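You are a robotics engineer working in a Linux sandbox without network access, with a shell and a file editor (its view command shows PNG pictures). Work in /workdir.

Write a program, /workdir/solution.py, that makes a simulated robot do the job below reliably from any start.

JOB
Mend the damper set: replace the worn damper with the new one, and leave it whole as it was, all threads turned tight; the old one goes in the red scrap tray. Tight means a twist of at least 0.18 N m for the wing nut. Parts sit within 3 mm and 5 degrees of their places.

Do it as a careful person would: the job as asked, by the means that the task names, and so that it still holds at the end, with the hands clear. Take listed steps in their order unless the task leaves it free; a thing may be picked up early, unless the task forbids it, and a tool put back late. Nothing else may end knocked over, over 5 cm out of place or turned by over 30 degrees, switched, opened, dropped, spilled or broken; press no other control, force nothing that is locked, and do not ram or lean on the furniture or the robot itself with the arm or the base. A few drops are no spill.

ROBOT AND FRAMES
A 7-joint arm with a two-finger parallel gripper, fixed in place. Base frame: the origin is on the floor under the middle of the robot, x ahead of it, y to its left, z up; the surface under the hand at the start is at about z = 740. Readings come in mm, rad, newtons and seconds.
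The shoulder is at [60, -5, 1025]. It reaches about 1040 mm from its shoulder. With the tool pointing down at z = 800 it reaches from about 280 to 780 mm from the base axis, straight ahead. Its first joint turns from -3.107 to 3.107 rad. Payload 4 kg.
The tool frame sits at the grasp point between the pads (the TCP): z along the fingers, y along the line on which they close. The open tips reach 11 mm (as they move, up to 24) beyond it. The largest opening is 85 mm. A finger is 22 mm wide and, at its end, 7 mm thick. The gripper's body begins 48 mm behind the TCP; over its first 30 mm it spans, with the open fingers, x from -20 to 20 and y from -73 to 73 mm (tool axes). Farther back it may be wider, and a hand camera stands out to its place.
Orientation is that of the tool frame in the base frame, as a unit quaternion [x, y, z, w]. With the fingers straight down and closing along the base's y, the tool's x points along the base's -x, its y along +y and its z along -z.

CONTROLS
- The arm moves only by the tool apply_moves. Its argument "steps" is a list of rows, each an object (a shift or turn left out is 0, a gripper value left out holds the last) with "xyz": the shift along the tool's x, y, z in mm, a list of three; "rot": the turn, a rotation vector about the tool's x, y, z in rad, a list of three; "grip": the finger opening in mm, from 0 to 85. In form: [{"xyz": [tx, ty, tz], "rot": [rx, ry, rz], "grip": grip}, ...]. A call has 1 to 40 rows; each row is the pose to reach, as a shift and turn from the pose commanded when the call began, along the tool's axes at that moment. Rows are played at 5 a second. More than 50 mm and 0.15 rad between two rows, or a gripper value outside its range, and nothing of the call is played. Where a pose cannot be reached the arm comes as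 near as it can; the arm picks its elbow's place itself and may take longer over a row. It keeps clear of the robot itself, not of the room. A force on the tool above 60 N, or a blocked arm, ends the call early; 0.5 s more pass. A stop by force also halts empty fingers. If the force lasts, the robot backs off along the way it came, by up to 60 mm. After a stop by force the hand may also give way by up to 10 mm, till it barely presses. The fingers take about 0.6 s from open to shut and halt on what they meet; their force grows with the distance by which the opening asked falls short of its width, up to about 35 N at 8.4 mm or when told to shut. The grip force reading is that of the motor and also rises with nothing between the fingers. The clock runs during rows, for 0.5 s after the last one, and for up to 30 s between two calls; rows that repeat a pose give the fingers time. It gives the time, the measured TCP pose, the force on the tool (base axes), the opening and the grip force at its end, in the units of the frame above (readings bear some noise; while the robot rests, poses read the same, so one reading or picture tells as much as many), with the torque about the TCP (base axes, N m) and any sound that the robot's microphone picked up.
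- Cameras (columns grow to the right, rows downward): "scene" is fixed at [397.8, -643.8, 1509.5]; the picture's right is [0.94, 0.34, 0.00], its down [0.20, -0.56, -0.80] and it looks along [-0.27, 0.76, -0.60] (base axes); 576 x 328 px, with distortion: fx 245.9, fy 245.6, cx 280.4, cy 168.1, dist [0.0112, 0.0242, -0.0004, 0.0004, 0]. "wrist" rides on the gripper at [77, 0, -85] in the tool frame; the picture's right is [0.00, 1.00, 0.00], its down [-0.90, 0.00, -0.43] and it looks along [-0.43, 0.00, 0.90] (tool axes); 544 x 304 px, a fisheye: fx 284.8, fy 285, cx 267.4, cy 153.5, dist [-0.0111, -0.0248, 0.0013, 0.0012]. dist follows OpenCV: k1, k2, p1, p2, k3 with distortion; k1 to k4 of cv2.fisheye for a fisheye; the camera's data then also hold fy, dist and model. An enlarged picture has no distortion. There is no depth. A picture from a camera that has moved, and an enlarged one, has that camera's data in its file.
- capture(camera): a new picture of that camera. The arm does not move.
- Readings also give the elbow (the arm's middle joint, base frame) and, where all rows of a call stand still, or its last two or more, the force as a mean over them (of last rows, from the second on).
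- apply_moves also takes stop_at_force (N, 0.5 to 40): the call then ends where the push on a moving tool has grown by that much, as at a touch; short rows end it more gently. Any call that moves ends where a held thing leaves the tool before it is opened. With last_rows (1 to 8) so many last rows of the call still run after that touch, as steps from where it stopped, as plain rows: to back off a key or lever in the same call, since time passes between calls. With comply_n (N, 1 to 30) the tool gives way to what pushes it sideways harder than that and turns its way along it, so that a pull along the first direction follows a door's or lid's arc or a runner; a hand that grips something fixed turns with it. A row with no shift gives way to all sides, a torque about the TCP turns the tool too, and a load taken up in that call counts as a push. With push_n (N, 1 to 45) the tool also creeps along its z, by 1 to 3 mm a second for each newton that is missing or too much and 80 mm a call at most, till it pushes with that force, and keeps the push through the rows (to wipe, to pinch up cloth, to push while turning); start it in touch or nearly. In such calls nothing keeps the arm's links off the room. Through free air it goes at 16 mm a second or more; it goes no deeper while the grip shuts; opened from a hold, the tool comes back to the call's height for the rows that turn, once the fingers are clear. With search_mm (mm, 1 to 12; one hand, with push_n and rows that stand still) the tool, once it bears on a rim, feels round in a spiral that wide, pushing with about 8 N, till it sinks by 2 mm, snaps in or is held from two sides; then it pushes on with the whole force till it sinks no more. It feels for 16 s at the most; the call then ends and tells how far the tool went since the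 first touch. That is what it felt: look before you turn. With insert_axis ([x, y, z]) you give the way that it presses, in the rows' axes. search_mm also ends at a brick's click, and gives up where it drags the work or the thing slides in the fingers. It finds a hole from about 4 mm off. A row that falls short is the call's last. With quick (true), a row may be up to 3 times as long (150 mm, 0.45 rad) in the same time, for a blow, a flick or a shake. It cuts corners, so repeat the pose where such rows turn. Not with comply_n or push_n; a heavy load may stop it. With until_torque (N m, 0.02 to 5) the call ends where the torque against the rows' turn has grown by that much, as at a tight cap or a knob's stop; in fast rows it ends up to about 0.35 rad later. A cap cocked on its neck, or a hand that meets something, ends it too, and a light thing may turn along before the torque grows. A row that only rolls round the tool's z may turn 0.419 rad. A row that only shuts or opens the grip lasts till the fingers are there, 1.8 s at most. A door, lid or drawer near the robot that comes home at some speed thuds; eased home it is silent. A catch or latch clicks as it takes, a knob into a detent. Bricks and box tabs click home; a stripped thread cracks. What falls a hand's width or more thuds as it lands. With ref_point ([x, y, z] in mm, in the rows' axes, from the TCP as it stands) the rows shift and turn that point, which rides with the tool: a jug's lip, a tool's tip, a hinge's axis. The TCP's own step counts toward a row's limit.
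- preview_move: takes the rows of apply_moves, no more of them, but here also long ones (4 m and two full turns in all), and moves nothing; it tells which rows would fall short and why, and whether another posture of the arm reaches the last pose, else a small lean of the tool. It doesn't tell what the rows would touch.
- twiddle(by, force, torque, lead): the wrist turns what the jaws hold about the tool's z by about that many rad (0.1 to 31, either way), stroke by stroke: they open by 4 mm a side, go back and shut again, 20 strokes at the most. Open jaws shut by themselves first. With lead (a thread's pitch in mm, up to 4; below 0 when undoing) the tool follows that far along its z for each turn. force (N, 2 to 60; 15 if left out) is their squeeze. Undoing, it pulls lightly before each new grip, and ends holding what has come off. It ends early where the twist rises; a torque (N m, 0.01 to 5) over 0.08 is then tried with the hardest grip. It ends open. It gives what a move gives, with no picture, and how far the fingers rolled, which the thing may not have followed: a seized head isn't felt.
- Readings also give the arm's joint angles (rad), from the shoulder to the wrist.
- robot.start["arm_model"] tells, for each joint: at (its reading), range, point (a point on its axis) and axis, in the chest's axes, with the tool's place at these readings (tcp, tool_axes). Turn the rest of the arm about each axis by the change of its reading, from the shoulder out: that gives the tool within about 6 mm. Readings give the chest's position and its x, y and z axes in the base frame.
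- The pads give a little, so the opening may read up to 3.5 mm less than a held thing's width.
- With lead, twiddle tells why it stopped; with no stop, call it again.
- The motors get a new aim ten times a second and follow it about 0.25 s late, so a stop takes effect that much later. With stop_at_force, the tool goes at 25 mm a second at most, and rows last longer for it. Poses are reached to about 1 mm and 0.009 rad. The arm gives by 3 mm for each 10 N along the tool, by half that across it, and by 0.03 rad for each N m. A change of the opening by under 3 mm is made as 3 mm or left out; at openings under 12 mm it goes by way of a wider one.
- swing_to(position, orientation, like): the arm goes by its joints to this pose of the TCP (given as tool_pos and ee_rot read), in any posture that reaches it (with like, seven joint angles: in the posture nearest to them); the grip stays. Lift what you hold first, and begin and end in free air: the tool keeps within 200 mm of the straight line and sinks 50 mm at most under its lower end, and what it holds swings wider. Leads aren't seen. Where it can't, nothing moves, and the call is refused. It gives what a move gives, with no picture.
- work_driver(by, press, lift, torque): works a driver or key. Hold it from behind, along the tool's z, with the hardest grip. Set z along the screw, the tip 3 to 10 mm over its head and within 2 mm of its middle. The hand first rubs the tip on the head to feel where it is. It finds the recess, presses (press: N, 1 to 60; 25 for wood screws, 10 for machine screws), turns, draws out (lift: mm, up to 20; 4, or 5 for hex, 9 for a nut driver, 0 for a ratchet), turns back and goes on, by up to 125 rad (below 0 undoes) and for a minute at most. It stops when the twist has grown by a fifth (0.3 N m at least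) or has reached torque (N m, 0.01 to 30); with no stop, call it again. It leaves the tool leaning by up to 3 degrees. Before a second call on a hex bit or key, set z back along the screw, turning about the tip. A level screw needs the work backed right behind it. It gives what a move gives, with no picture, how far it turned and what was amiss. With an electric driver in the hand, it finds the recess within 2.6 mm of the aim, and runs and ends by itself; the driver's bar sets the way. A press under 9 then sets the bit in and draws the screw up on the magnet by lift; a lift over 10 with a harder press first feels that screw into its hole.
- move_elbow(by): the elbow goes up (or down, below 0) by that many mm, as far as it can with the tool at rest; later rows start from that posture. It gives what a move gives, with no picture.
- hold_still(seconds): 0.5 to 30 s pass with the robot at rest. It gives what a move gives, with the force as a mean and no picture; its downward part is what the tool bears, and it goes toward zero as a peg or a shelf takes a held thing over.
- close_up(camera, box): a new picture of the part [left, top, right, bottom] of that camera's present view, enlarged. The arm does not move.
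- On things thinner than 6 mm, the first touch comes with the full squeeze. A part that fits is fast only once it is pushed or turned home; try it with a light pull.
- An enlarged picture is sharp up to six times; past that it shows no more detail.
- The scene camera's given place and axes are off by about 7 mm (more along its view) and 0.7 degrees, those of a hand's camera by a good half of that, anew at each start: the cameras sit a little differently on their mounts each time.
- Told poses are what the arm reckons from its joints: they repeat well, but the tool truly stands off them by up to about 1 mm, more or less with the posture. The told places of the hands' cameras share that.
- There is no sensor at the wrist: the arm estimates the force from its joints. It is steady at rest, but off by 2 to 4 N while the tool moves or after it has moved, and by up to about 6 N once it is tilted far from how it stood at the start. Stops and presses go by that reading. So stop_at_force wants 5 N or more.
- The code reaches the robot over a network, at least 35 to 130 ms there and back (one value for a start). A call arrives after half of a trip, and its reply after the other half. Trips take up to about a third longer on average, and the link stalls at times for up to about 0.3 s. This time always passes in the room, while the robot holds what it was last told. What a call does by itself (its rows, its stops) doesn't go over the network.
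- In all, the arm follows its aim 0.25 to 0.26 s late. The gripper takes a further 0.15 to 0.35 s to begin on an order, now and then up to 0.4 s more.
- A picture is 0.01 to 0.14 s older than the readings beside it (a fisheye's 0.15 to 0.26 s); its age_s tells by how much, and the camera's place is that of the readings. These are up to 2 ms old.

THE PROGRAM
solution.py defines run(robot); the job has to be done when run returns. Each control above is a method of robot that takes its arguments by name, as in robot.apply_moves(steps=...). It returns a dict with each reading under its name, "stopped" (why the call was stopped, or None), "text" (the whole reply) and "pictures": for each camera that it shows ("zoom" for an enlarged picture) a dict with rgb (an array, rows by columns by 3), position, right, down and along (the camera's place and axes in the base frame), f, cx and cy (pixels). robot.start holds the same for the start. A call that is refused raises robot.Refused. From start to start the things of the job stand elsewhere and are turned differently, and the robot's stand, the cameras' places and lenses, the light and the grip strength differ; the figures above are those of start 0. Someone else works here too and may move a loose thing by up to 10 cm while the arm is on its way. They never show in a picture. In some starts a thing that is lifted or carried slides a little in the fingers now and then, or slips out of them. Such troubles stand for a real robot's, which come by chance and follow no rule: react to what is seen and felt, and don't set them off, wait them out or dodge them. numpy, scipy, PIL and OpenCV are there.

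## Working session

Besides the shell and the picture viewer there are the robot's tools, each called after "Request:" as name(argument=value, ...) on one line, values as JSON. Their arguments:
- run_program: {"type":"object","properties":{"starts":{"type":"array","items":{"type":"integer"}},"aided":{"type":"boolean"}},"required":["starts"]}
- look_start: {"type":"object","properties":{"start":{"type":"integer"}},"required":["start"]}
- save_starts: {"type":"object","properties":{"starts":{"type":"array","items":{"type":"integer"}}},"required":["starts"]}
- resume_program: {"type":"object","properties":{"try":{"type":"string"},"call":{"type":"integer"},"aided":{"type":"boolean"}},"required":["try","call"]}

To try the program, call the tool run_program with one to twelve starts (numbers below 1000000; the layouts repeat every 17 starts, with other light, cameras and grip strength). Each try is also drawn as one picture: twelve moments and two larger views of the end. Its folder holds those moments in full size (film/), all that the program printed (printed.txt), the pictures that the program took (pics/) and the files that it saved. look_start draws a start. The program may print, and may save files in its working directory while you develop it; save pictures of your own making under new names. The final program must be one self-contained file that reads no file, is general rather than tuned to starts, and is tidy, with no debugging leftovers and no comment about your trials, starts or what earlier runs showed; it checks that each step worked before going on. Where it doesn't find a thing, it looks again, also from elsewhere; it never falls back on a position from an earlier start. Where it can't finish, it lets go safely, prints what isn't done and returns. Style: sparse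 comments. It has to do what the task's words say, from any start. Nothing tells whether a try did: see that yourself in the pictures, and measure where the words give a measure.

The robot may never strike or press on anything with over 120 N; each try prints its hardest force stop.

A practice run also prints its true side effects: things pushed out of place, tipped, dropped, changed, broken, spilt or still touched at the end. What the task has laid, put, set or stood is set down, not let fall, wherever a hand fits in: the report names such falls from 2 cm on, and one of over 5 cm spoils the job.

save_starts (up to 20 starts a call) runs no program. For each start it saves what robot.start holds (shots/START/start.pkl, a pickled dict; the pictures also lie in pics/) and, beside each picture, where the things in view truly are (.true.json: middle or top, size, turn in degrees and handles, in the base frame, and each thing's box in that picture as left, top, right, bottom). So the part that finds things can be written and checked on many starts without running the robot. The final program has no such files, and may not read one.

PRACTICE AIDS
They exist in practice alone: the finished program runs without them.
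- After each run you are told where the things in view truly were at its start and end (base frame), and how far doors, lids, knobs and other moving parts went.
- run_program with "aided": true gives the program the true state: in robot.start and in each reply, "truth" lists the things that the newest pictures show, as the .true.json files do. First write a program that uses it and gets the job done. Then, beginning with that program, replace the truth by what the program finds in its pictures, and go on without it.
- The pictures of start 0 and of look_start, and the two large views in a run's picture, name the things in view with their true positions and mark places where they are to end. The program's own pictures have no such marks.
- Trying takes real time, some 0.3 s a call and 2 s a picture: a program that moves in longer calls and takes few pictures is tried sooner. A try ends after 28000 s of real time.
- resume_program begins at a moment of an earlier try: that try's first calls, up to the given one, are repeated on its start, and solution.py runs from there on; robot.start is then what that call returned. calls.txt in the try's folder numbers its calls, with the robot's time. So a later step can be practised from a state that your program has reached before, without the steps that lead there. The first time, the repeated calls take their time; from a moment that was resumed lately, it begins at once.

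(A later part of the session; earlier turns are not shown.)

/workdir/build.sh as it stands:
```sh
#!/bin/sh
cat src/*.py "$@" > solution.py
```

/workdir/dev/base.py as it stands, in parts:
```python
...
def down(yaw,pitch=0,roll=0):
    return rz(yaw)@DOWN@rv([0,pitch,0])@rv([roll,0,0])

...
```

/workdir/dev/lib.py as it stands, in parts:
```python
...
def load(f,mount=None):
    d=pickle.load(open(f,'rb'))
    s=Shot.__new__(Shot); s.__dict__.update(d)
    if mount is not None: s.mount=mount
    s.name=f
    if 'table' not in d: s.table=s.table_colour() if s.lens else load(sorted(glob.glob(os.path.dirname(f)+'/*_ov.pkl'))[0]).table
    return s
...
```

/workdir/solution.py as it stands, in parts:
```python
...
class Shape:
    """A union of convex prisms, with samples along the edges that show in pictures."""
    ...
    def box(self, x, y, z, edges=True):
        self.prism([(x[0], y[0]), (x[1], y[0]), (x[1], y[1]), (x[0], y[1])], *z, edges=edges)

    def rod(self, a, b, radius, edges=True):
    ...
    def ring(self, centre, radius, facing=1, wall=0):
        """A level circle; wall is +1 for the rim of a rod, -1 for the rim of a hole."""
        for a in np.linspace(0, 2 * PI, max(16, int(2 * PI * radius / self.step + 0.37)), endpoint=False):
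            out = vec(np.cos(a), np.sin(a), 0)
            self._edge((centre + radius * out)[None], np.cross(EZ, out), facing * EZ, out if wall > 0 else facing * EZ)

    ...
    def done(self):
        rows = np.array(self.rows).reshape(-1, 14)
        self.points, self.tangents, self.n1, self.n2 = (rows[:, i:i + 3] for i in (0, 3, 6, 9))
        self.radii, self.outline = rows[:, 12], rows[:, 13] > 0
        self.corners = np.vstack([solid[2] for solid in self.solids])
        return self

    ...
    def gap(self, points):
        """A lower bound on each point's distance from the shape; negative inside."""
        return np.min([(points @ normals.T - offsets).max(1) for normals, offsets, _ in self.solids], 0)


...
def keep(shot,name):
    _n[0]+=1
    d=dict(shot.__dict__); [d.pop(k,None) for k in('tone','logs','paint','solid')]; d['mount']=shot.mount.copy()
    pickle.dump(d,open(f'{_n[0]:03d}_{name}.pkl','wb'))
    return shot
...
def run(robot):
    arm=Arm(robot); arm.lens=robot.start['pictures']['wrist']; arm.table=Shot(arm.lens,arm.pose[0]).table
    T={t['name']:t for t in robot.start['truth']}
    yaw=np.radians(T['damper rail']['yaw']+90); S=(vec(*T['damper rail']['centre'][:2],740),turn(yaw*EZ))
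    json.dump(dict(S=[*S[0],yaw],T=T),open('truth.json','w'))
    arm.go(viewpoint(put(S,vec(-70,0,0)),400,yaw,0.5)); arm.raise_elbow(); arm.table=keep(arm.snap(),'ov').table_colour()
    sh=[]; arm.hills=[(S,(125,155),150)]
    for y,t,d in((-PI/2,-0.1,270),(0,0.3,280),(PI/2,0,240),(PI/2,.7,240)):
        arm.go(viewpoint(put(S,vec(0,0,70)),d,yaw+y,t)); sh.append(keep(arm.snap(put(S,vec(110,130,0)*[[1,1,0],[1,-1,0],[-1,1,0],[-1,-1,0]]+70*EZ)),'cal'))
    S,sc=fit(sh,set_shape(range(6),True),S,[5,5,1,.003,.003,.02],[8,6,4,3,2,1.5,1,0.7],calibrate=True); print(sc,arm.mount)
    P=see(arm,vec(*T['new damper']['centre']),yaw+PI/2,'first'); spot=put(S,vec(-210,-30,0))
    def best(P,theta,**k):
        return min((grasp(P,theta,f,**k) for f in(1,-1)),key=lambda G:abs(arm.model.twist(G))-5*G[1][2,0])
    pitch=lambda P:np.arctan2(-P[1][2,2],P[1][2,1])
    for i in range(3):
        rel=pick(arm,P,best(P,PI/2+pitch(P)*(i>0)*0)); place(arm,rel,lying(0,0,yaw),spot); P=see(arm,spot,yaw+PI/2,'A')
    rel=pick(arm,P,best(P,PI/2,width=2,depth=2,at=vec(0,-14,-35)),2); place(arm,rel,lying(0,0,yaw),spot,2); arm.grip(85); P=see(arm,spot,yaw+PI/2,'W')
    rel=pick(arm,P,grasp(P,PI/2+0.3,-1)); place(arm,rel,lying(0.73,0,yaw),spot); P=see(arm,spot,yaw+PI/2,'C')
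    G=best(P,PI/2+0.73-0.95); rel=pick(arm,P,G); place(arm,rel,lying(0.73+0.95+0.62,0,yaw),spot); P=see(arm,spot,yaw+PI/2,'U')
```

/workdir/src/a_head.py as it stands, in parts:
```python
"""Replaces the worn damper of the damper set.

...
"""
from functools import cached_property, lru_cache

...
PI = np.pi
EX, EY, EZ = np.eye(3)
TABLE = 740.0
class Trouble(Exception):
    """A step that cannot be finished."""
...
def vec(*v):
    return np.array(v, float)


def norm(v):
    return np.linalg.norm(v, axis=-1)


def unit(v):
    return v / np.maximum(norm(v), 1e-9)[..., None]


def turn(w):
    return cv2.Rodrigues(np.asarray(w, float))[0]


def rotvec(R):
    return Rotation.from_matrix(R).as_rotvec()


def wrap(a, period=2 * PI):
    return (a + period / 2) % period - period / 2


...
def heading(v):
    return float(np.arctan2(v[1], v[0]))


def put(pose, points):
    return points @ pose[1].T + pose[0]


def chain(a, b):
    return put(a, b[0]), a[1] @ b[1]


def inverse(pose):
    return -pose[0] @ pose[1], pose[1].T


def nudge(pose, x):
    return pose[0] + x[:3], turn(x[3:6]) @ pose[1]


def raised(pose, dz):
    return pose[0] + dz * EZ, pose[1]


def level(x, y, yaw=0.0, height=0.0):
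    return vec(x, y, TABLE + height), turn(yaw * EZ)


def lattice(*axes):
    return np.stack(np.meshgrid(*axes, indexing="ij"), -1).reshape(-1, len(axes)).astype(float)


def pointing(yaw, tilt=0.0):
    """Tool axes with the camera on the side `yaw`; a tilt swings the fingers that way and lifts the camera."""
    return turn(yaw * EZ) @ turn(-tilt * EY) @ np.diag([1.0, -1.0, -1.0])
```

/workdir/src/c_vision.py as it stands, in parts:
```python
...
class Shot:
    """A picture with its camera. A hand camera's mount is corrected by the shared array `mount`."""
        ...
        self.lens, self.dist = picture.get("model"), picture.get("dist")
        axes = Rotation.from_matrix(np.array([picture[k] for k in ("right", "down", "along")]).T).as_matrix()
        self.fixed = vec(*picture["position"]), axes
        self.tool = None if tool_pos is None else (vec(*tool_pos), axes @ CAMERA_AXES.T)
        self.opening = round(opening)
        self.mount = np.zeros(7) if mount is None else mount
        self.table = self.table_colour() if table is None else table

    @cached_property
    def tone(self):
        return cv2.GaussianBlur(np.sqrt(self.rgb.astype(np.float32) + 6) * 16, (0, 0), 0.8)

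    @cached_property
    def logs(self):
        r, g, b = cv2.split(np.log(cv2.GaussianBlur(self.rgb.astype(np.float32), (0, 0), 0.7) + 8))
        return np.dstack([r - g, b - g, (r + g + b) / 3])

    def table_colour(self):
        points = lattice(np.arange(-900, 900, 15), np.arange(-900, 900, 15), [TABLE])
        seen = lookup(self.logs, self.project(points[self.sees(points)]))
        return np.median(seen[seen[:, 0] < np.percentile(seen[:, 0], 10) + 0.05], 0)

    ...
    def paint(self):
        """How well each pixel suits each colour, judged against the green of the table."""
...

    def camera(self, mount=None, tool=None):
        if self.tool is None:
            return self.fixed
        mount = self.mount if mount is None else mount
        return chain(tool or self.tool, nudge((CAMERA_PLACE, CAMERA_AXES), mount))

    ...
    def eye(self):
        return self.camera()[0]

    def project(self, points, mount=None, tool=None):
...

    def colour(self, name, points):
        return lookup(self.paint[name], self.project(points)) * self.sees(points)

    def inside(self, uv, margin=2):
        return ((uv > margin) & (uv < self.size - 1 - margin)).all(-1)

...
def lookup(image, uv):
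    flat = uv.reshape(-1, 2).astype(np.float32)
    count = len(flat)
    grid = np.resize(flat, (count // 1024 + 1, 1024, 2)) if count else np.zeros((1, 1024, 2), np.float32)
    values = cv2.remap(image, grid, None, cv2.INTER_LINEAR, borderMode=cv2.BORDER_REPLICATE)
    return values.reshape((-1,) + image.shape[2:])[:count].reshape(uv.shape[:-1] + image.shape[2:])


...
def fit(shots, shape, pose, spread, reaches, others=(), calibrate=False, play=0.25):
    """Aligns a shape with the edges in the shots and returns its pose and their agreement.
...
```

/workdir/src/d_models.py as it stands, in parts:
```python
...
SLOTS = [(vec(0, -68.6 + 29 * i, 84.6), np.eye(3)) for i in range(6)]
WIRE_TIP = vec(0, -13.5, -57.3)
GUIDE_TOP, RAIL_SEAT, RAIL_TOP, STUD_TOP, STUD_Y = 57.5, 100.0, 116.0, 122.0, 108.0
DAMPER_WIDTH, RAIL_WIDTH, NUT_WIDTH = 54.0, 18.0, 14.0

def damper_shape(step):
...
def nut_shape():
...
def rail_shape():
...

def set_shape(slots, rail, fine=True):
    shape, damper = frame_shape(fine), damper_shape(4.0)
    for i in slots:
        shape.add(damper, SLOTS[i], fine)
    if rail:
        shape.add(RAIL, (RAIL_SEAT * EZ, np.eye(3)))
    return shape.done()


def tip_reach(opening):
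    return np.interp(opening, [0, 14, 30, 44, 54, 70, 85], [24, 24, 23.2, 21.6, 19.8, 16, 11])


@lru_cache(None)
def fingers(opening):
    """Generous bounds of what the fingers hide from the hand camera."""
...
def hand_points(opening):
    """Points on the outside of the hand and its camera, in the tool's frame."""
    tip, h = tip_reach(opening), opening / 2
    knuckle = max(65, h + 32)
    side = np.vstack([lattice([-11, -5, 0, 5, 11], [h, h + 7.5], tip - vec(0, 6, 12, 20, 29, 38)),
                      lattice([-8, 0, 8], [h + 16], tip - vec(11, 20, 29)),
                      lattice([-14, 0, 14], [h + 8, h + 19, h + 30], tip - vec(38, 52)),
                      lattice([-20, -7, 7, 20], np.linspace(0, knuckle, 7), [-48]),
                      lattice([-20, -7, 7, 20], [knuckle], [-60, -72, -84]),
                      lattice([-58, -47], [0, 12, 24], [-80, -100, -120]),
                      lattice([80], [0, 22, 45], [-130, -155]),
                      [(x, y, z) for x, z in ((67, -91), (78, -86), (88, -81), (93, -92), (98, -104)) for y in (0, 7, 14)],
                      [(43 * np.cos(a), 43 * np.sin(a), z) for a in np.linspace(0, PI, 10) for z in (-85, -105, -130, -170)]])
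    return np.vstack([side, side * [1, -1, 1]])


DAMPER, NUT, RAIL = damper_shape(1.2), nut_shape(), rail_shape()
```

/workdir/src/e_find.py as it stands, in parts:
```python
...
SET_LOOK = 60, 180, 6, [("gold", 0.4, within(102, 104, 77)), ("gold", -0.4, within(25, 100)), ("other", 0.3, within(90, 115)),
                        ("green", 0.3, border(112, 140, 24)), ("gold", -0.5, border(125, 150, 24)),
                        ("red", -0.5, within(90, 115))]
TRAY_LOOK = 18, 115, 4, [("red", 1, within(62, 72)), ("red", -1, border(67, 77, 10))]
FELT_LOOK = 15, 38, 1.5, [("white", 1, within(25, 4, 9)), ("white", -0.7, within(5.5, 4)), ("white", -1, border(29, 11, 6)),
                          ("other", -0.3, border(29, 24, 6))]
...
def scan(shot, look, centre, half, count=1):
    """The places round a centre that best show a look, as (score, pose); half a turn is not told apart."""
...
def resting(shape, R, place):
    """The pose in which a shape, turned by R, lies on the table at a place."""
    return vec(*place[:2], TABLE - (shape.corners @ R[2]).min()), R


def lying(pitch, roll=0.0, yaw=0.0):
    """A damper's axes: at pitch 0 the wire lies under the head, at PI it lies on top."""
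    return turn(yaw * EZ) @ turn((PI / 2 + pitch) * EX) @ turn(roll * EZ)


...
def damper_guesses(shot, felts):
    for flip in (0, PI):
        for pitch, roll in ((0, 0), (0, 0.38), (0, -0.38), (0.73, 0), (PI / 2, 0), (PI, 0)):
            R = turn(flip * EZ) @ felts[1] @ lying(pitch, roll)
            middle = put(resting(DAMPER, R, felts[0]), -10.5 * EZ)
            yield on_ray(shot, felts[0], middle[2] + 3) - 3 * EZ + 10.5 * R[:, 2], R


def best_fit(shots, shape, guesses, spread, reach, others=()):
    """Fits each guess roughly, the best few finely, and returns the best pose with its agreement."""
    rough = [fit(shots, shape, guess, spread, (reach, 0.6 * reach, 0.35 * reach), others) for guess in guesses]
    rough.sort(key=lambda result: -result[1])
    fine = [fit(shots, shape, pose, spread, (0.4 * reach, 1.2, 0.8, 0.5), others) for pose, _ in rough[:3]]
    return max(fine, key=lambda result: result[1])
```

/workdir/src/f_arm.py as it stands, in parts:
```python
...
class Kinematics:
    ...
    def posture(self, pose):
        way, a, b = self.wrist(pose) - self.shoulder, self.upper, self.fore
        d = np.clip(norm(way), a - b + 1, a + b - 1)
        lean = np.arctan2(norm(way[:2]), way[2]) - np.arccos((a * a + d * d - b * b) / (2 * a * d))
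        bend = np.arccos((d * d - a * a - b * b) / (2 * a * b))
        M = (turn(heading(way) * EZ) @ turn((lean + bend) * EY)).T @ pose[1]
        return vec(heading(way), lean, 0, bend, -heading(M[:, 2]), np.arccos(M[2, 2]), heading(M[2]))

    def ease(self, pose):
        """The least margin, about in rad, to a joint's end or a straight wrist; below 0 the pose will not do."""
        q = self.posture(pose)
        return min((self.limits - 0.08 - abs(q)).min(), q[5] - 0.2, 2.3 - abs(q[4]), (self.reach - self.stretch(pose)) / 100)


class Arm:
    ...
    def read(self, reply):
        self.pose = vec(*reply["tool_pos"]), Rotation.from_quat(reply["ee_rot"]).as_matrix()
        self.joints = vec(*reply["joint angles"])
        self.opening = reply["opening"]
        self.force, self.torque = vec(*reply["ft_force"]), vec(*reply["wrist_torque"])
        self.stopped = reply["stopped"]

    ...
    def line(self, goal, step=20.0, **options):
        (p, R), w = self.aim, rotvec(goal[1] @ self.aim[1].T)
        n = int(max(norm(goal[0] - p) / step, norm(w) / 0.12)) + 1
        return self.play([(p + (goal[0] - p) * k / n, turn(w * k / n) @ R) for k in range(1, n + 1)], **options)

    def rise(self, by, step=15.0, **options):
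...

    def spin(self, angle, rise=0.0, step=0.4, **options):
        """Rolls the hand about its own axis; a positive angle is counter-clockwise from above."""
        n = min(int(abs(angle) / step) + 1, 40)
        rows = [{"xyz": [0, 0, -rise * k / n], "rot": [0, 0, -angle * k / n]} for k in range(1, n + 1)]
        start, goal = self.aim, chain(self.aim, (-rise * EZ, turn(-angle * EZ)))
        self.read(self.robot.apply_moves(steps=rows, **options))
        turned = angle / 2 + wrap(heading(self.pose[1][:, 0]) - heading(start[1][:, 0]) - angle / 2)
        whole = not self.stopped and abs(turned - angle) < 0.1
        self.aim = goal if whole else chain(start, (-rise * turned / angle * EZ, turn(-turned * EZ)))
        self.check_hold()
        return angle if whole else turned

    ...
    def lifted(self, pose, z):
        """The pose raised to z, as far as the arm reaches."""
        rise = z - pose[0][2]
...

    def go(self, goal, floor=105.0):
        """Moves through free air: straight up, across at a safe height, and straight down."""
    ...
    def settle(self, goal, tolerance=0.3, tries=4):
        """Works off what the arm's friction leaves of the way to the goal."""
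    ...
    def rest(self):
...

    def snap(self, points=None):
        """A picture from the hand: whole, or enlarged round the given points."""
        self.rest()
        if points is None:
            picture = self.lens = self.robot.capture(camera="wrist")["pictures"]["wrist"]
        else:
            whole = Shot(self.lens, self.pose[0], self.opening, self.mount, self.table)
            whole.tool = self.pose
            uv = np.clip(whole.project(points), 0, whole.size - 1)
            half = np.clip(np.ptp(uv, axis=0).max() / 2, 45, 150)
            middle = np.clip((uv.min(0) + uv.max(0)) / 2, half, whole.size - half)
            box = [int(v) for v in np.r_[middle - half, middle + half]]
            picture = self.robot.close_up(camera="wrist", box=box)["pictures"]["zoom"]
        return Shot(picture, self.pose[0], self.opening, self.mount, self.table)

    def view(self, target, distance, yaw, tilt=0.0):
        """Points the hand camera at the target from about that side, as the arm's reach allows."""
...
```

```bash
cd /workdir && python3 - <<'E'
p='src/d_models.py'; s=open(p).read()
s=s.replace('''def set_shape(slots, rail, fine=True):''','''@lru_cache(None)
def set_shape(slots, rail, fine=True):''')
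s=s.replace('''def tip_reach(''','''def stud_shape():
    shape = Shape(0.4)
    shape.rod((0, 0, RAIL_TOP - STUD_TOP), (0, 0, -2), 2.85)
    shape.rod((0, 0, -2), (0, 0, 0), 1.95, False)
    shape.ring(0 * EZ, 1.95, wall=1)
    return shape.done()


def bulk_shape():
    """Bounds of the whole set, for keeping the hand off it."""
    shape = Shape()
    for x, y, z in ((103, 135, 12.3), (100, 104, 68), (97, 85, 79), (27, 85, 96), (16, 124, 134)):
        shape.box((-x, x), (-y, y), (0, z), False)
    return shape.done()


def tray_shape():
    shape = Shape()
    shape.box((-65, 65), (-75, 75), (0, TRAY_FLOOR), False)
    for s in (1, -1):
        shape.box(sorted((s * 58, s * 67)), (-77, 77), (0, 26), False)
        shape.box((-67, 67), sorted((s * 68, s * 77)), (0, 26), False)
    return shape.done()


def tip_reach(''')
s=s.replace("DAMPER_WIDTH, RAIL_WIDTH, NUT_WIDTH = 54.0, 18.0, 14.0","TRAY_FLOOR, THREAD_PITCH = 4.0, 1.0")
s=s.replace("DAMPER, NUT, RAIL = damper_shape(1.2), nut_shape(), rail_shape()","DAMPER, NUT, RAIL, STUD = damper_shape(1.2), nut_shape(), rail_shape(), stud_shape()\nBULK, TRAY = bulk_shape(), tray_shape()")
s=s.replace("    side = np.vstack([lattice([-11, -5, 0, 5, 11], [h, h + 7.5], tip - vec(0, 6, 12, 20, 29, 38)),","    side = np.vstack([lattice(np.linspace(-11, 11, 12), [h + 0.5], [tip]),\n                      lattice([-11, 0, 11], [h + 0.5, h + 7.5], tip - vec(0, 3, 6, 12, 20, 29, 38)),")
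open(p,'w').write(s)
p='src/c_vision.py'; s=open(p).read()
s=s.replace('''    def colour(self''','''    def from_tool(self):
        """The same picture, with the tool's frame as its world."""
        shot = copy(self)
        shot.tool = np.zeros(3), np.eye(3)
        return shot

    def colour(self''')
open(p,'w').write(s)
p='src/a_head.py'; s=open(p).read()
s=s.replace("from functools","from copy import copy\nfrom functools")
open(p,'w').write(s)
p='src/f_arm.py'; s=open(p).read()
s=s.replace('''    def spin(self''','''    def lower(self, goal, step=2.0):
        """Goes down to the goal or to a touch, and returns how much of the way is left."""
        for _ in range(4):
            if self.line(goal, step, stop_at_force=6) and self.lag < 1.5:
                return 0.0
            touch = self.aim = self.pose
            if touch[0][2] - goal[0][2] < 2:
                break
            self.rise(-2, 1.0)
            if self.lag > 1.2:
                self.line(touch)
                break
        return self.pose[0][2] - goal[0][2]

    def spin(self''')
open(p,'w').write(s)
p='src/e_find.py'; s=open(p).read()
s+='''def square(centre, half):
    return centre + lattice([-half, half], [-half, half], [0])


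def bare(shots, points):
    """Which points lie over table that one of the shots shows to be bare."""
    ground = points * [1, 1, 0] + TABLE * EZ
    return np.any([(lookup(shot.green, uv) > 0.8) & shot.inside(uv) for shot in shots for uv in [shot.project(ground)]], 0)


'''
open(p,'w').write(s)
p='src/c_vision.py'; s=open(p).read()
s=s.replace('''    def camera(self''','''    @cached_property
    def green(self):
        return cv2.erode(cv2.medianBlur(np.float32(self.paint["green"] > 0.5), 3), np.ones((3, 3)))

    def camera(self''')
open(p,'w').write(s)
E
cat > src/g_bench.py <<'E'
# ---------------------------------------------------------------- the bench

class Part:
    def __init__(self, name, shape, width):
        self.name, self.shape, self.width = name, shape, width
        self.pose = None   # where it was last seen or left off the set
        self.grip = None   # its pose in the tool's frame while it is held


class Bench:
    """Knows where the set and the loose parts are, and picks things up and lays them down."""

    def __init__(self, robot):
        self.arm = Arm(robot)
        self.slots, self.rail_on = tuple(range(len(SLOTS))), True
        self.nuts = [Part("wing nut", NUT, 14.0) for _ in range(2)]
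        self.rail = Part("rail", RAIL, 18.0)
        self.new, self.worn = Part("new damper", DAMPER, 54.0), Part("worn damper", DAMPER, 54.0)
        self.holding, self.reserved = None, np.zeros((0, 3))

    @property
    def model(self):
        return set_shape(self.slots, self.rail_on)

    def set_frame(self, frame):
        """The bench's frame is the set's, with x turned away from the robot."""
        self.frame = frame
        away = (frame[0] - self.arm.model.shoulder) @ frame[1][:, 0] > 0
        self.ahead = heading(frame[1][:, 0]) + (0 if away else PI)
        self.bench = level(*frame[0][:2], self.ahead)
        self.arm.hills = [(frame, (125, 155), 148)]

    def hints(self, shot):
        _, tray = scan(shot, TRAY_LOOK, np.zeros(2), 900)[0]
        places = [(score + 0.2 * (150 < norm(pose[0] - tray[0]) < 420), pose)
                  for score, pose in scan(shot, SET_LOOK, np.zeros(2), 800, 3) if norm(pose[0][:2]) > 400]
        return [pose for score, pose in sorted(places, key=lambda place: -place[0]) if score > 0.55]

    def first_shots(self):
        arm, pictures = self.arm, self.arm.robot.start["pictures"]
        wrist = arm.snap()
        arm.table, spot = wrist.table, arm.pose[0]
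        yield Shot(pictures["scene"])
        yield wrist
        for twist in (0, 1.2, -1.2, 2.2, -2.2):
            arm.go((vec(*spot[:2], TABLE + 380), pointing(heading(spot) + twist, 0.8 if twist else 0.5)))
            yield arm.snap()

    def find_set(self):
        for shot in self.first_shots():
            for hint in self.hints(shot):
                if self.spot_set(hint):
                    return
        raise Trouble("the damper set is nowhere to be seen")

    def spot_set(self, hint):
        self.set_frame(hint)
        self.arm.view(put(self.bench, -30 * EX), 440, self.ahead, 0.45)
        whole = self.arm.snap()
        self.arm.table = whole.table = whole.table_colour()
        guess = level(*(place := scan(whole, SET_LOOK, hint[0], 200)[0][1])[0][:2], heading(place[1][:, 0]))
        shots = [self.arm.snap(square(guess[0] + 40 * EZ, 160))]
        spread = vec(15, 15, 4, 0.01, 0.01, 0.1)
        guess, _ = fit(shots, set_shape((), self.rail_on, False), guess, spread, (16, 12, 8, 5, 3))
        frame, score = max((fit(shots, self.model, (guess[0], turn(flip * EZ) @ guess[1]), spread / 3, (3, 2, 1.5, 1))
                            for flip in (0, PI)), key=lambda result: result[1])
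        if score > 0.35:
            self.set_frame(level(*frame[0][:2], heading(frame[1][:, 0])))
        return score > 0.35

    def calibrate(self):
        """Measures the set and the hand camera's mount together, from all sides."""
        shots = []
        for side, tilt, distance in ((0, 0.1, 270), (-PI / 2, 0.7, 240), (-PI / 2, -0.15, 260), (PI / 2, -0.1, 240), (PI / 2, 0.6, 240)):
            self.arm.view(put(self.frame, 70 * EZ), distance, self.ahead + side, tilt)
            shots.append(self.arm.snap(put(self.frame, lattice([-105, 105], [-130, 130], [70]))))
        frame, score = fit(shots, self.model, self.frame, (8, 8, 0.6, 0.002, 0.002, 0.03), (9, 7, 5, 3, 2, 1.5, 1, 0.7), calibrate=True)
        if score < 0.4:
            raise Trouble("the set cannot be measured")
        self.set_frame(frame)
        return shots

    def refit_set(self, shots, others=()):
        """The set's pose as the arm sees it from its present posture."""
        frame, score = fit(shots, self.model, self.frame, (1.5, 1.5, 0.5, 0.002, 0.002, 0.008), (2.5, 1.5, 1, 0.7, 0.5), others)
        if score < 0.3:
            raise Trouble("the set is not where it was")
        return frame

    def survey(self):
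        self.overview = []
        for y in (-250, 0, 250):
            self.arm.view(put(self.bench, vec(-190, y, 0)), 440, self.ahead, 0.45)
            self.overview.append(self.arm.snap())

    def taken(self, but=None):
        parts = [part for part in (*self.nuts, self.rail, self.new) if part.pose and part is not but]
        return np.vstack([self.reserved] + [put(part.pose, part.shape.points[::8]) for part in parts])

    def free_spot(self, part, near, clearance, length=0):
        """A bare place in front of the set, at an easy reach. Returns it with a picture of it."""
        xs, ys = np.arange(-430, -40, 10), np.arange(-500, 510, 10)
        local = lattice(xs, ys, [0])
        cells = put(self.bench, local)
        radius = norm((cells - self.arm.model.shoulder)[:, :2])
        awkward = norm(cells - near) / 4 + np.clip(410 - radius, 0, None) + np.clip(radius - 590, 0, None) + 1e3 * (abs(local[:, 1]) > 320)
        for _ in range(4):
            free = bare(self.overview, cells) & (norm(cells[:, None, :2] - self.taken(part)[:, :2]).min(1, initial=99) > 10)
            room = 10 * cv2.distanceTransform(np.pad(np.uint8(free).reshape(len(xs), -1), 1), cv2.DIST_L2, 5)[1:-1, 1:-1]
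            room = cv2.erode(room, np.ones((1, length // 10 + 1))).ravel()
            spot = cells[np.argmin(awkward + 5 * np.clip(clearance - room, 0, None))]
            self.arm.view(spot, 330, self.ahead, 0.4)
            shot = self.arm.snap()
            patch = spot + lattice(np.arange(-40, 41, 8), np.arange(-40 - length / 2, 41 + length / 2, 8), [0]) @ self.bench[1].T
            if part.pose:
                patch = patch[norm(patch - part.pose[0]) > 75]
            if bare([shot], patch).sum() >= 0.97 * len(patch):
                return spot, shot
            self.survey()
        raise Trouble(f"there is no free place for the {part.name}")

    def crowding(self, pose, opening, shots, known=()):
        """0 where the hand has room, more where tall things may be in its way, infinite where it does not fit."""
        local = hand_points(round(opening))
        points, margin = put(pose, local), 0.8 + 0.045 * (tip_reach(opening) - local[:, 2])
        height = points[:, 2] - TABLE
        wrist = put(inverse(self.bench), self.arm.model.wrist(pose))
        if self.arm.model.ease(pose) < 0.03 or (height < margin - 1).any() or abs(wrist[1]) > 470 or wrist[0] > 160:
            return np.inf
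        unknown = height < 110
        for shape, frame in ((BULK, self.frame), *known):
            inner = put(inverse(frame), points)
            if (shape.gap(inner) < margin).any():
                return np.inf
            unknown &= shape.gap(inner * [1, 1, 0] + EZ) > 8
        unknown[unknown] = ~bare(shots, points[unknown])
        return np.inf if (height[unknown] < 58).any() else unknown.sum() / 30

    def take(self, part, pose, grasp, opening, width=None):
        """Comes down on the part with the fingers open and shuts them on it."""
        arm, width = self.arm, width or part.width
        arm.grip(opening)
        arm.go(raised(grasp, min(25, arm.lifted(grasp, np.inf)[0][2] - grasp[0][2])))
        if arm.lower(grasp, 4.0) > 2:
            raise Trouble(f"the fingers do not get round the {part.name}")
        arm.settle(grasp, 0.5, 1)
        self.close_on(part, pose, width)

    def close_on(self, part, pose, width):
        arm = self.arm
        arm.grip(0)
        arm.rest()
        if not max(width - 3.6, 0.8) < arm.opening < width + 2.5:
            arm.grip(min(width + 14, 85))
            raise Trouble(f"the fingers miss the {part.name}")
        self.holding, arm.held = part, arm.opening
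        self.set_grip(part, chain(inverse(arm.pose), pose))

    def set_grip(self, part, grip):
        part.grip, self.arm.load = grip, put(grip, part.shape.corners)

    def look_in_hand(self, part, shot=None):
        """Measures how the part lies in the fingers, where it can slide only along the pads."""
        arm = self.arm
        shots = [(shot or arm.snap(put(arm.pose, arm.load))).from_tool()]
        grip, score = fit(shots, part.shape, part.grip, (0.6, 0.6, 0.4, 0.015, 0.015, 0.015), (2, 1.2, 0.8, 0.5, 0.5))
        if score < 0.55:
            slides = [nudge(part.grip, vec(x, 0, z, 0, angle, 0))
                      for x, z, angle in lattice([-5, 0, 5], [0, 5], [-0.36, -0.18, 0, 0.18, 0.36])]
            grip, score = max((grip, score), best_fit(shots, part.shape, slides, (4, 0.8, 4, 0.03, 0.15, 0.03), 4),
                              key=lambda result: result[1])
        if score < 0.35:
            raise Trouble(f"the {part.name} cannot be made out in the fingers")
        self.set_grip(part, grip)

    def lay(self, part, pose, opening, floor=105.0):
        """Sets the held part down at a pose, by touch, and lets go."""
        arm = self.arm
        goal = chain(pose, inverse(part.grip))
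        arm.go(raised(goal, 10), floor)
        if arm.lower(raised(goal, -6), 1.5) > 12:
            raise Trouble(f"something is in the way of the {part.name}")
        arm.rest()
        arm.aim = raised(arm.pose, 0.3)
        self.let_go(part, opening)
        arm.rise(30)

    def let_go(self, part, opening):
        part.pose, part.grip, self.holding = chain(self.arm.pose, part.grip), None, None
        self.arm.grip(opening)

    def look_round(self, point, half, distance=230):
        """Enlarged pictures of a place from two sides."""
        self.arm.grip(85)
        sides = sorted((self.ahead + PI / 2, self.ahead - PI / 2), key=lambda yaw: abs(wrap(yaw - heading(self.arm.pose[1][:, 0]))))
        for yaw in sides:
            self.arm.view(point, distance, yaw, 0.05)
            yield self.arm.snap(square(point, half))

    def search(self, part, look, least, places):
        """Yields likely places of a part on the table, round each of the given places in turn."""
        for place, half in places:
            self.arm.grip(85)
            self.arm.view(place, 130 + half, self.ahead, 0.42)
            shot = self.arm.snap(square(place, half) if half < 140 else None)
            yield from (pose for score, pose in scan(shot, look, place, 1.3 * half, 3) if score > least)


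E
cat > src/h_damper.py <<'E'
# ---------------------------------------------------------------- handling dampers

HEAD_DOWN, WIRE_UP = 0.71, PI
TURNS = (WIRE_UP, 2.8, 2.5, HEAD_DOWN)


def end_grasp(pose, angle, flip, depth):
    """The tool pose that takes a damper by its ends; at angle 0 from over its head, below 0 from the wire's side."""
    z, y = vec(0, -np.sin(angle), -np.cos(angle)), flip * EX
    return chain(pose, (z * (depth - tip_reach(54)), np.array([np.cross(y, z), y, z]).T))


def off_table(grasp, opening, gap):
    tips = hand_points(round(opening))
    return raised(grasp, max(0, TABLE + gap - put(grasp, tips[tips[:, 2] > 0])[:, 2].min()))


def end_grasps(pose, angles):
    for angle, flip, depth in lattice(angles, [1, -1], [9, 5]):
        grasp = end_grasp(pose, angle, flip, depth)
        if grasp[1][2, 2] < -0.42:
            grasp = off_table(off_table(grasp, 54, 1.4), 66, 1.4)
            x, _, z = put(inverse(grasp), pose[0])
            if abs(x) < 9.5 and z < tip_reach(54) - 1.5:
                yield grasp


def wire_grasps(pose):
    along = unit(np.cross(EZ, np.cross(pose[1][:, 2], EZ)))
    for back, tilt, flip in lattice([12, 20], [-0.3, 0, 0.3], [0, PI]):
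        R = pointing(heading(along) + flip, tilt)
        yield off_table((put(pose, WIRE_TIP + back * EZ) - R[:, 2] * (tip_reach(2) - 6), R), 2, 0.0)


def damper_pitch(pose):
    return np.arctan2(-pose[1][2, 2], pose[1][2, 1]) % (2 * PI)


def laying(grip, pitch, yaw, place, opening):
    """The tool pose that lays a held damper down, or None where the hand would be on the table first."""
    pose = resting(DAMPER, lying(pitch, 0, yaw), place)
    tool = chain(raised(pose, place[2] - TABLE), inverse(grip))
    local = hand_points(round(opening))
    lack = (place[2] + 0.045 * (tip_reach(opening) - local[:, 2]) - put(tool, local)[:, 2]).max()
    return raised(tool, max(lack, 0)) if lack < 3 else None


class DamperWork(Bench):
    def measure_damper(self, part, felts):
        shots = list(self.look_round(felts[0], 62))
        self.arm.view(felts[0], 260, self.ahead, 0.45)
        whole = self.arm.snap()
        score, felts, shot = max(((*scan(shot, FELT_LOOK, felts[0], 25)[0], shot) for shot in shots), key=lambda found: found[0])
        pose, score = best_fit(shots, DAMPER, damper_guesses(shot, felts), (4, 4, 3, 0.15, 0.15, 0.15), 5,
                               [(BULK, self.frame)])
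        return (pose, shots + [whole]) if score > 0.42 else None

    def find_damper(self, part):
        places = [(put(self.bench, vec(x, y, 0)), 200) for x, y in ((-20, -210), (-230, -200), (-230, 50), (-20, 230), (-230, 280))]
        if part.pose:
            places = [(part.pose[0], 130), (part.pose[0], 250)] + places
        for felts in self.search(part, FELT_LOOK, 0.52, places):
            found = self.measure_damper(part, felts)
            if found:
                part.pose = found[0]
                return found
        raise Trouble(f"the {part.name} is nowhere to be seen")

    def upright_grasp(self, pose, shots):
        """A grasp from which the damper can go into the set, if it lies right for one."""
        for grasp in end_grasps(pose, np.arange(-0.5, -0.75, -0.05)):
            if grasp[1][2, 0] > 0 and self.crowding(grasp, 66, shots) < np.inf:
                return grasp
        return None

    def turning_grasp(self, pose, shots):
        """The grasp that brings the damper nearest to lying with its wire on top."""
        options = []
        grasps = [(grasp, 54.0) for grasp in end_grasps(pose, np.arange(-PI, PI, 0.07))] + [(grasp, 2.5) for grasp in wire_grasps(pose)]
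        for grasp, width in grasps:
            grip = chain(inverse(grasp), pose)
            for rank, pitch in enumerate(TURNS):
                tool = laying(grip, pitch, 0, TABLE * EZ, width)
                if tool:
                    cost = 2 * (pitch == HEAD_DOWN) + 0.2 * rank + 3 * (width < 10) + 2 + grasp[1][2, 2] + tool[1][2, 2]
                    cost += 0.05 * grip[0][2] * (width > 10) + self.crowding(grasp, width + 12, shots)
                    options.append((cost - 0.3 * min(self.arm.model.ease(grasp), 0.4), grasp, width))
                    break
        cost, grasp, width = min(options, key=lambda option: option[0], default=(np.inf, None, None))
        if cost == np.inf:
            raise Trouble("there is no room to take the damper")
        return grasp, width

    def turned_over(self, part, spot, shots, width):
        """Where to lay the held damper so that it is easy to take again."""
        for pitch in TURNS:
            options = []
            for yaw in np.arange(16) * PI / 8:
                tool = laying(part.grip, pitch, yaw, spot, width)
                if tool:
                    after = resting(DAMPER, lying(HEAD_DOWN if pitch == HEAD_DOWN else WIRE_UP, 0, yaw), spot)
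                    again = [grasp for grasp in end_grasps(after, [PI if pitch == HEAD_DOWN else -0.55])
                             if pitch == HEAD_DOWN or grasp[1][2, 0] > 0]
                    cost = sum(min(self.crowding(raised(pose, 2), opening, shots) - min(self.arm.model.ease(pose), 0.5) for pose in poses)
                               for poses, opening in (([tool], width + 12), (again, 66)))
                    options.append((cost, chain(tool, part.grip)))
            cost, pose = min(options, key=lambda option: option[0], default=(np.inf, None))
            if cost < np.inf:
                return pose
        raise Trouble("the damper cannot be laid down as it is held")

    def ready_damper(self):
        """Turns the new damper over, a regrasp at a time, till it can be taken from over its head."""
        part, spot = self.new, None
        for _ in range(7):
            if spot is None and (part.pose is None or self.turn_anew):
                spot, _ = self.free_spot(part, put(self.bench, vec(-230, -150, 0)), 125)
            pose, shots = self.find_damper(part)
            grasp = self.upright_grasp(pose, shots + self.overview)
            if grasp:
                return pose, grasp
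            if spot is None:
                self.turn_anew = True
                continue
            grasp, width = self.turning_grasp(pose, shots)
            self.take(part, pose, grasp, width + 12, width)
            self.arm.rise(35)
            self.look_in_hand(part)
            self.lay(part, self.turned_over(part, spot, self.overview, width), width + 14, 30 if norm(pose[0] - spot) < 60 else 105)
        raise Trouble("the new damper does not come to lie right")


E
cat > dev/dbg.py <<'E'


import pickle, json, time, os, sys, traceback
np.set_printoptions(suppress=True,precision=2,linewidth=200)
_n=[0]; _log=open('log.txt','w'); _t=[0]; _cnt=[0]
def log(*a):
    print(f'[{_cnt[0]} {_t[0]:.0f}s]',*a,file=_log); _log.flush()
def caller(k=2):
    f=sys._getframe(k); names=[]
    while f and len(names)<3:
        if not f.f_code.co_name.startswith(('<','_')): names.append(f.f_code.co_name)
        f=f.f_back
    return '<'.join(names)
def keep(shot,name):
    _n[0]+=1
    d=dict(shot.__dict__); [d.pop(k,None) for k in('tone','logs','paint','green')]; d['mount']=shot.mount.copy(); shot.no=_n[0]
    pickle.dump(d,open(f'{_n[0]:03d}_{name}.pkl','wb'))
    return shot
def state(arm,tag):
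    log(tag,'p',arm.pose[0],'err',arm.pose[0]-arm.aim[0],np.degrees(rotvec(arm.pose[1]@arm.aim[1].T)),'F',arm.force,'T',arm.torque,'g',arm.opening,'q',arm.joints,(arm.stopped or '')[:150])
def ps(P): return f'{P[0]} rv{np.degrees(rotvec(P[1])).round(1)}'
_fits=[]
def _wrap(obj,name,after):
    get=(lambda: obj[name]) if isinstance(obj,dict) else (lambda: getattr(obj,name))
    try: f=get()
    except (KeyError,AttributeError): return
    def _w(*a,**k):
        r=f(*a,**k); after(r,*a,**k); return r
    obj.__setitem__(name,_w) if isinstance(obj,dict) else setattr(obj,name,_w)
def _shape_name(s): return next((k for k in('DAMPER','NUT','RAIL','STUD') if globals()[k] is s),'SET')
def _fit(r,shots,shape,pose,*a,**k):
    c=caller(2)
    if c.startswith('best_fit'): return
    _fitlog(r,shots,shape,c,pose)
def _fitlog(r,shots,shape,c,pose=None):
    log('  fit',c,_shape_name(shape),[getattr(s,'no',0) for s in shots],round(float(r[1]),2),ps(r[0]),*(('d',r[0][0]-pose[0],np.degrees(rotvec(r[0][1]@pose[1].T))) if pose else ()))
    _fits.append((_cnt[0],c,_shape_name(shape),[(getattr(s,'no',0),s.tool) for s in shots],r)); pickle.dump(_fits,open('fits.pickle','wb'))
_wrap(globals(),'fit',_fit)
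_wrap(globals(),'best_fit',lambda r,shots,shape,*a,**k:_fitlog(r,shots,shape,'best:'+caller(2)))
_wrap(globals(),'scan',lambda r,shot,*a,**k:log('  scan',caller(2),getattr(shot,'no',0),[(round(float(s),2),p[0][:2].round()) for s,p in r]))
_wrap(Arm,'snap',lambda r,*a,**k:keep(r,caller(2).split('<')[0]))
_wrap(Arm,'lower',lambda r,arm,*a,**k:state(arm,f'lower {caller(2)} left {r:.1f}'))
_wrap(Arm,'swing',lambda r,arm,*a,**k:state(arm,f'SWING {caller(2)}'))
_wrap(Arm,'spin',lambda r,arm,*a,**k:state(arm,f'spin {a[0]:.2f} {r:.2f}'))
_wrap(Arm,'grip',lambda r,arm,*a,**k:a[0]==0 and state(arm,'shut'))
_wrap(Arm,'go',lambda r,arm,*a,**k:(abs(arm.joints[2])>.7 or norm(arm.pose[0]-arm.aim[0])>1.5) and state(arm,'go '+caller(2)))
_wrap(Bench,'free_spot',lambda r,b,part,*a,**k:log('spot',part.name,r[0],put(inverse(b.bench),r[0])))
_wrap(Bench,'let_go',lambda r,b,part,*a,**k:log('let go',part.name,ps(part.pose)))
_read=Arm.read
def _r(self,reply):
    _read(self,reply); _t[0]=reply['t']; self.reply=reply
    if reply.get('sound') or 'ound' in reply.get('text','') and 'round' not in reply.get('text',''): log('SOUND',reply.get('sound'),reply['text'][-300:])
    if reply['stopped'] and 'push on the tool' not in reply['stopped']: log('STOP',caller(2),reply['stopped'][:200])
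Arm.read=_r
_ti=Trouble.__init__
def _tinit(self,*a): _ti(self,*a); log('TROUBLE',caller(2),*a)
Trouble.__init__=_tinit
class Counted:
    def __init__(s,r): s.__dict__['r']=r
    def __getattr__(s,k):
        v=getattr(s.r,k)
        if k in('start','Refused'): return v
        def f(**kw):
            r=v(**kw); _cnt[0]+=1; return r
        return f
def save(job,tag):
    r=job.arm.robot; job.arm.robot=None
    d={k:v for k,v in job.__dict__.items()}
    import copy as _c
    def enc(o):
        if isinstance(o,Shot): return ('Shot',{k:v for k,v in o.__dict__.items() if k not in('tone','logs','paint','green')})
        if isinstance(o,Part): return ('Part',{k:(v if k!='shape' else _shape_name(v)) for k,v in o.__dict__.items()})
        if isinstance(o,Arm): return ('Arm',{k:v for k,v in o.__dict__.items() if k not in('model','robot','reply')})
        if isinstance(o,list): return [enc(x) for x in o]
        return o
    pickle.dump({k:enc(v) for k,v in d.items()},open(f'state_{tag}_{_cnt[0]}.pickle','wb')); job.arm.robot=r; log('SAVED',tag)
def restore(job,f):
    def dec(o):
        if isinstance(o,list): return [dec(x) for x in o]
        if isinstance(o,tuple) and o and isinstance(o[0],str):
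            if o[0]=='Arm':
                for k,v in o[1].items():
                    if k in('mount','table','hills','lens','aim'): setattr(job.arm,k,v)
                return job.arm
            x={'Shot':Shot,'Part':Part}[o[0]]; x=x.__new__(x); x.__dict__.update(o[1])
            if o[0]=='Part': x.shape=globals()[x.shape]
            return x
        return o
    for k,v in pickle.load(open(f,'rb')).items(): setattr(job,k,dec(v))
    _cnt[0]=int(f.split('_')[-1].split('.')[0])
E
cat > dev/e3.py <<'E'
def run(robot):
    j=DamperWork(Counted(robot)); j.turn_anew=False
    j.find_set(); j.calibrate(); log('mount',j.arm.mount*[1,1,1,1e3,1e3,1e3,1e3]); j.survey(); save(j,'surveyed')
    pose,grasp=j.ready_damper(); save(j,'ready')
    j.take(j.new,pose,grasp,66); j.arm.rise(40); j.look_in_hand(j.new)
E
./build.sh dev/dbg.py dev/e3.py; python3 -c "exec(open('solution.py').read())"; rm -f log.txt
```

```text
(no output)
```

Request:
run_program(starts=[9])

```text
start 9: the program crashed; ended at 100 s after 68 calls; force stops 0; side effects: none; picture: runs/014_start9/film.png
truly, at the start (base frame, mm): damper middle [580.0, 181.0, 802.0], turned -90.0 degrees; damper middle [580.0, 152.0, 802.0], turned -90.0 degrees; damper middle [580.0, 123.0, 802.0], turned -90.0 degrees; new damper middle [642.0, -96.0, 751.0], turned -109.0 degrees; damper middle [580.0, 65.0, 802.0], turned -90.0 degrees; damper middle [580.0, 36.0, 802.0], turned -90.0 degrees; damper rail middle [580.0, 110.0, 848.0], turned -90.0 degrees; wing nut middle [580.0, 218.0, 865.0], turned -90.0 degrees; wing nut middle [580.0, 2.0, 865.0], turned -90.0 degrees; worn damper middle [580.0, 94.0, 802.0], turned -90.0 degrees; red scrap tray top [461.0, 351.0, 744.0], turned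 95.0 degrees; damper stand middle [502.0, -118.0, 766.0], turned -80.0 degrees; scrap tray middle [461.0, 351.0, 752.0], turned -85.0 degrees; key slip middle [590.0, -199.0, 757.0], turned 0.0 degrees
truly, at the end (base frame, mm): damper middle [580.0, 181.0, 802.0], turned -90.0 degrees; damper middle [580.0, 152.0, 802.0], turned -90.0 degrees; damper middle [580.0, 123.0, 802.0], turned -90.0 degrees; new damper middle [642.0, -96.0, 751.0], turned -109.0 degrees; damper middle [580.0, 65.0, 802.0], turned -90.0 degrees; damper middle [580.0, 36.0, 802.0], turned -90.0 degrees; damper rail middle [580.0, 110.0, 848.0], turned -90.0 degrees; wing nut middle [580.0, 218.0, 865.0], turned -90.0 degrees; wing nut middle [580.0, 2.0, 865.0], turned -90.0 degrees; worn damper middle [580.0, 94.0, 802.0], turned -90.0 degrees; red scrap tray top [461.0, 351.0, 744.0], turned 95.0 degrees; scrap tray middle [461.0, 351.0, 752.0], turned -85.0 degrees
Traceback (most recent call last):
  File "solution.py", line 1284, in run
    pose,grasp=j.ready_damper(); save(j,'ready')
               ~~~~~~~~~~~~~~^^
  File "solution.py", line 1176, in ready_damper
    pose, shots = self.find_damper(part)
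                  ~~~~~~~~~~~~~~~~^^^^^^
  File "solution.py", line 1125, in find_damper
    raise Trouble(f"the {part.name} is nowhere to be seen")
<run_path>.Trouble: the new damper is nowhere to be seen
```

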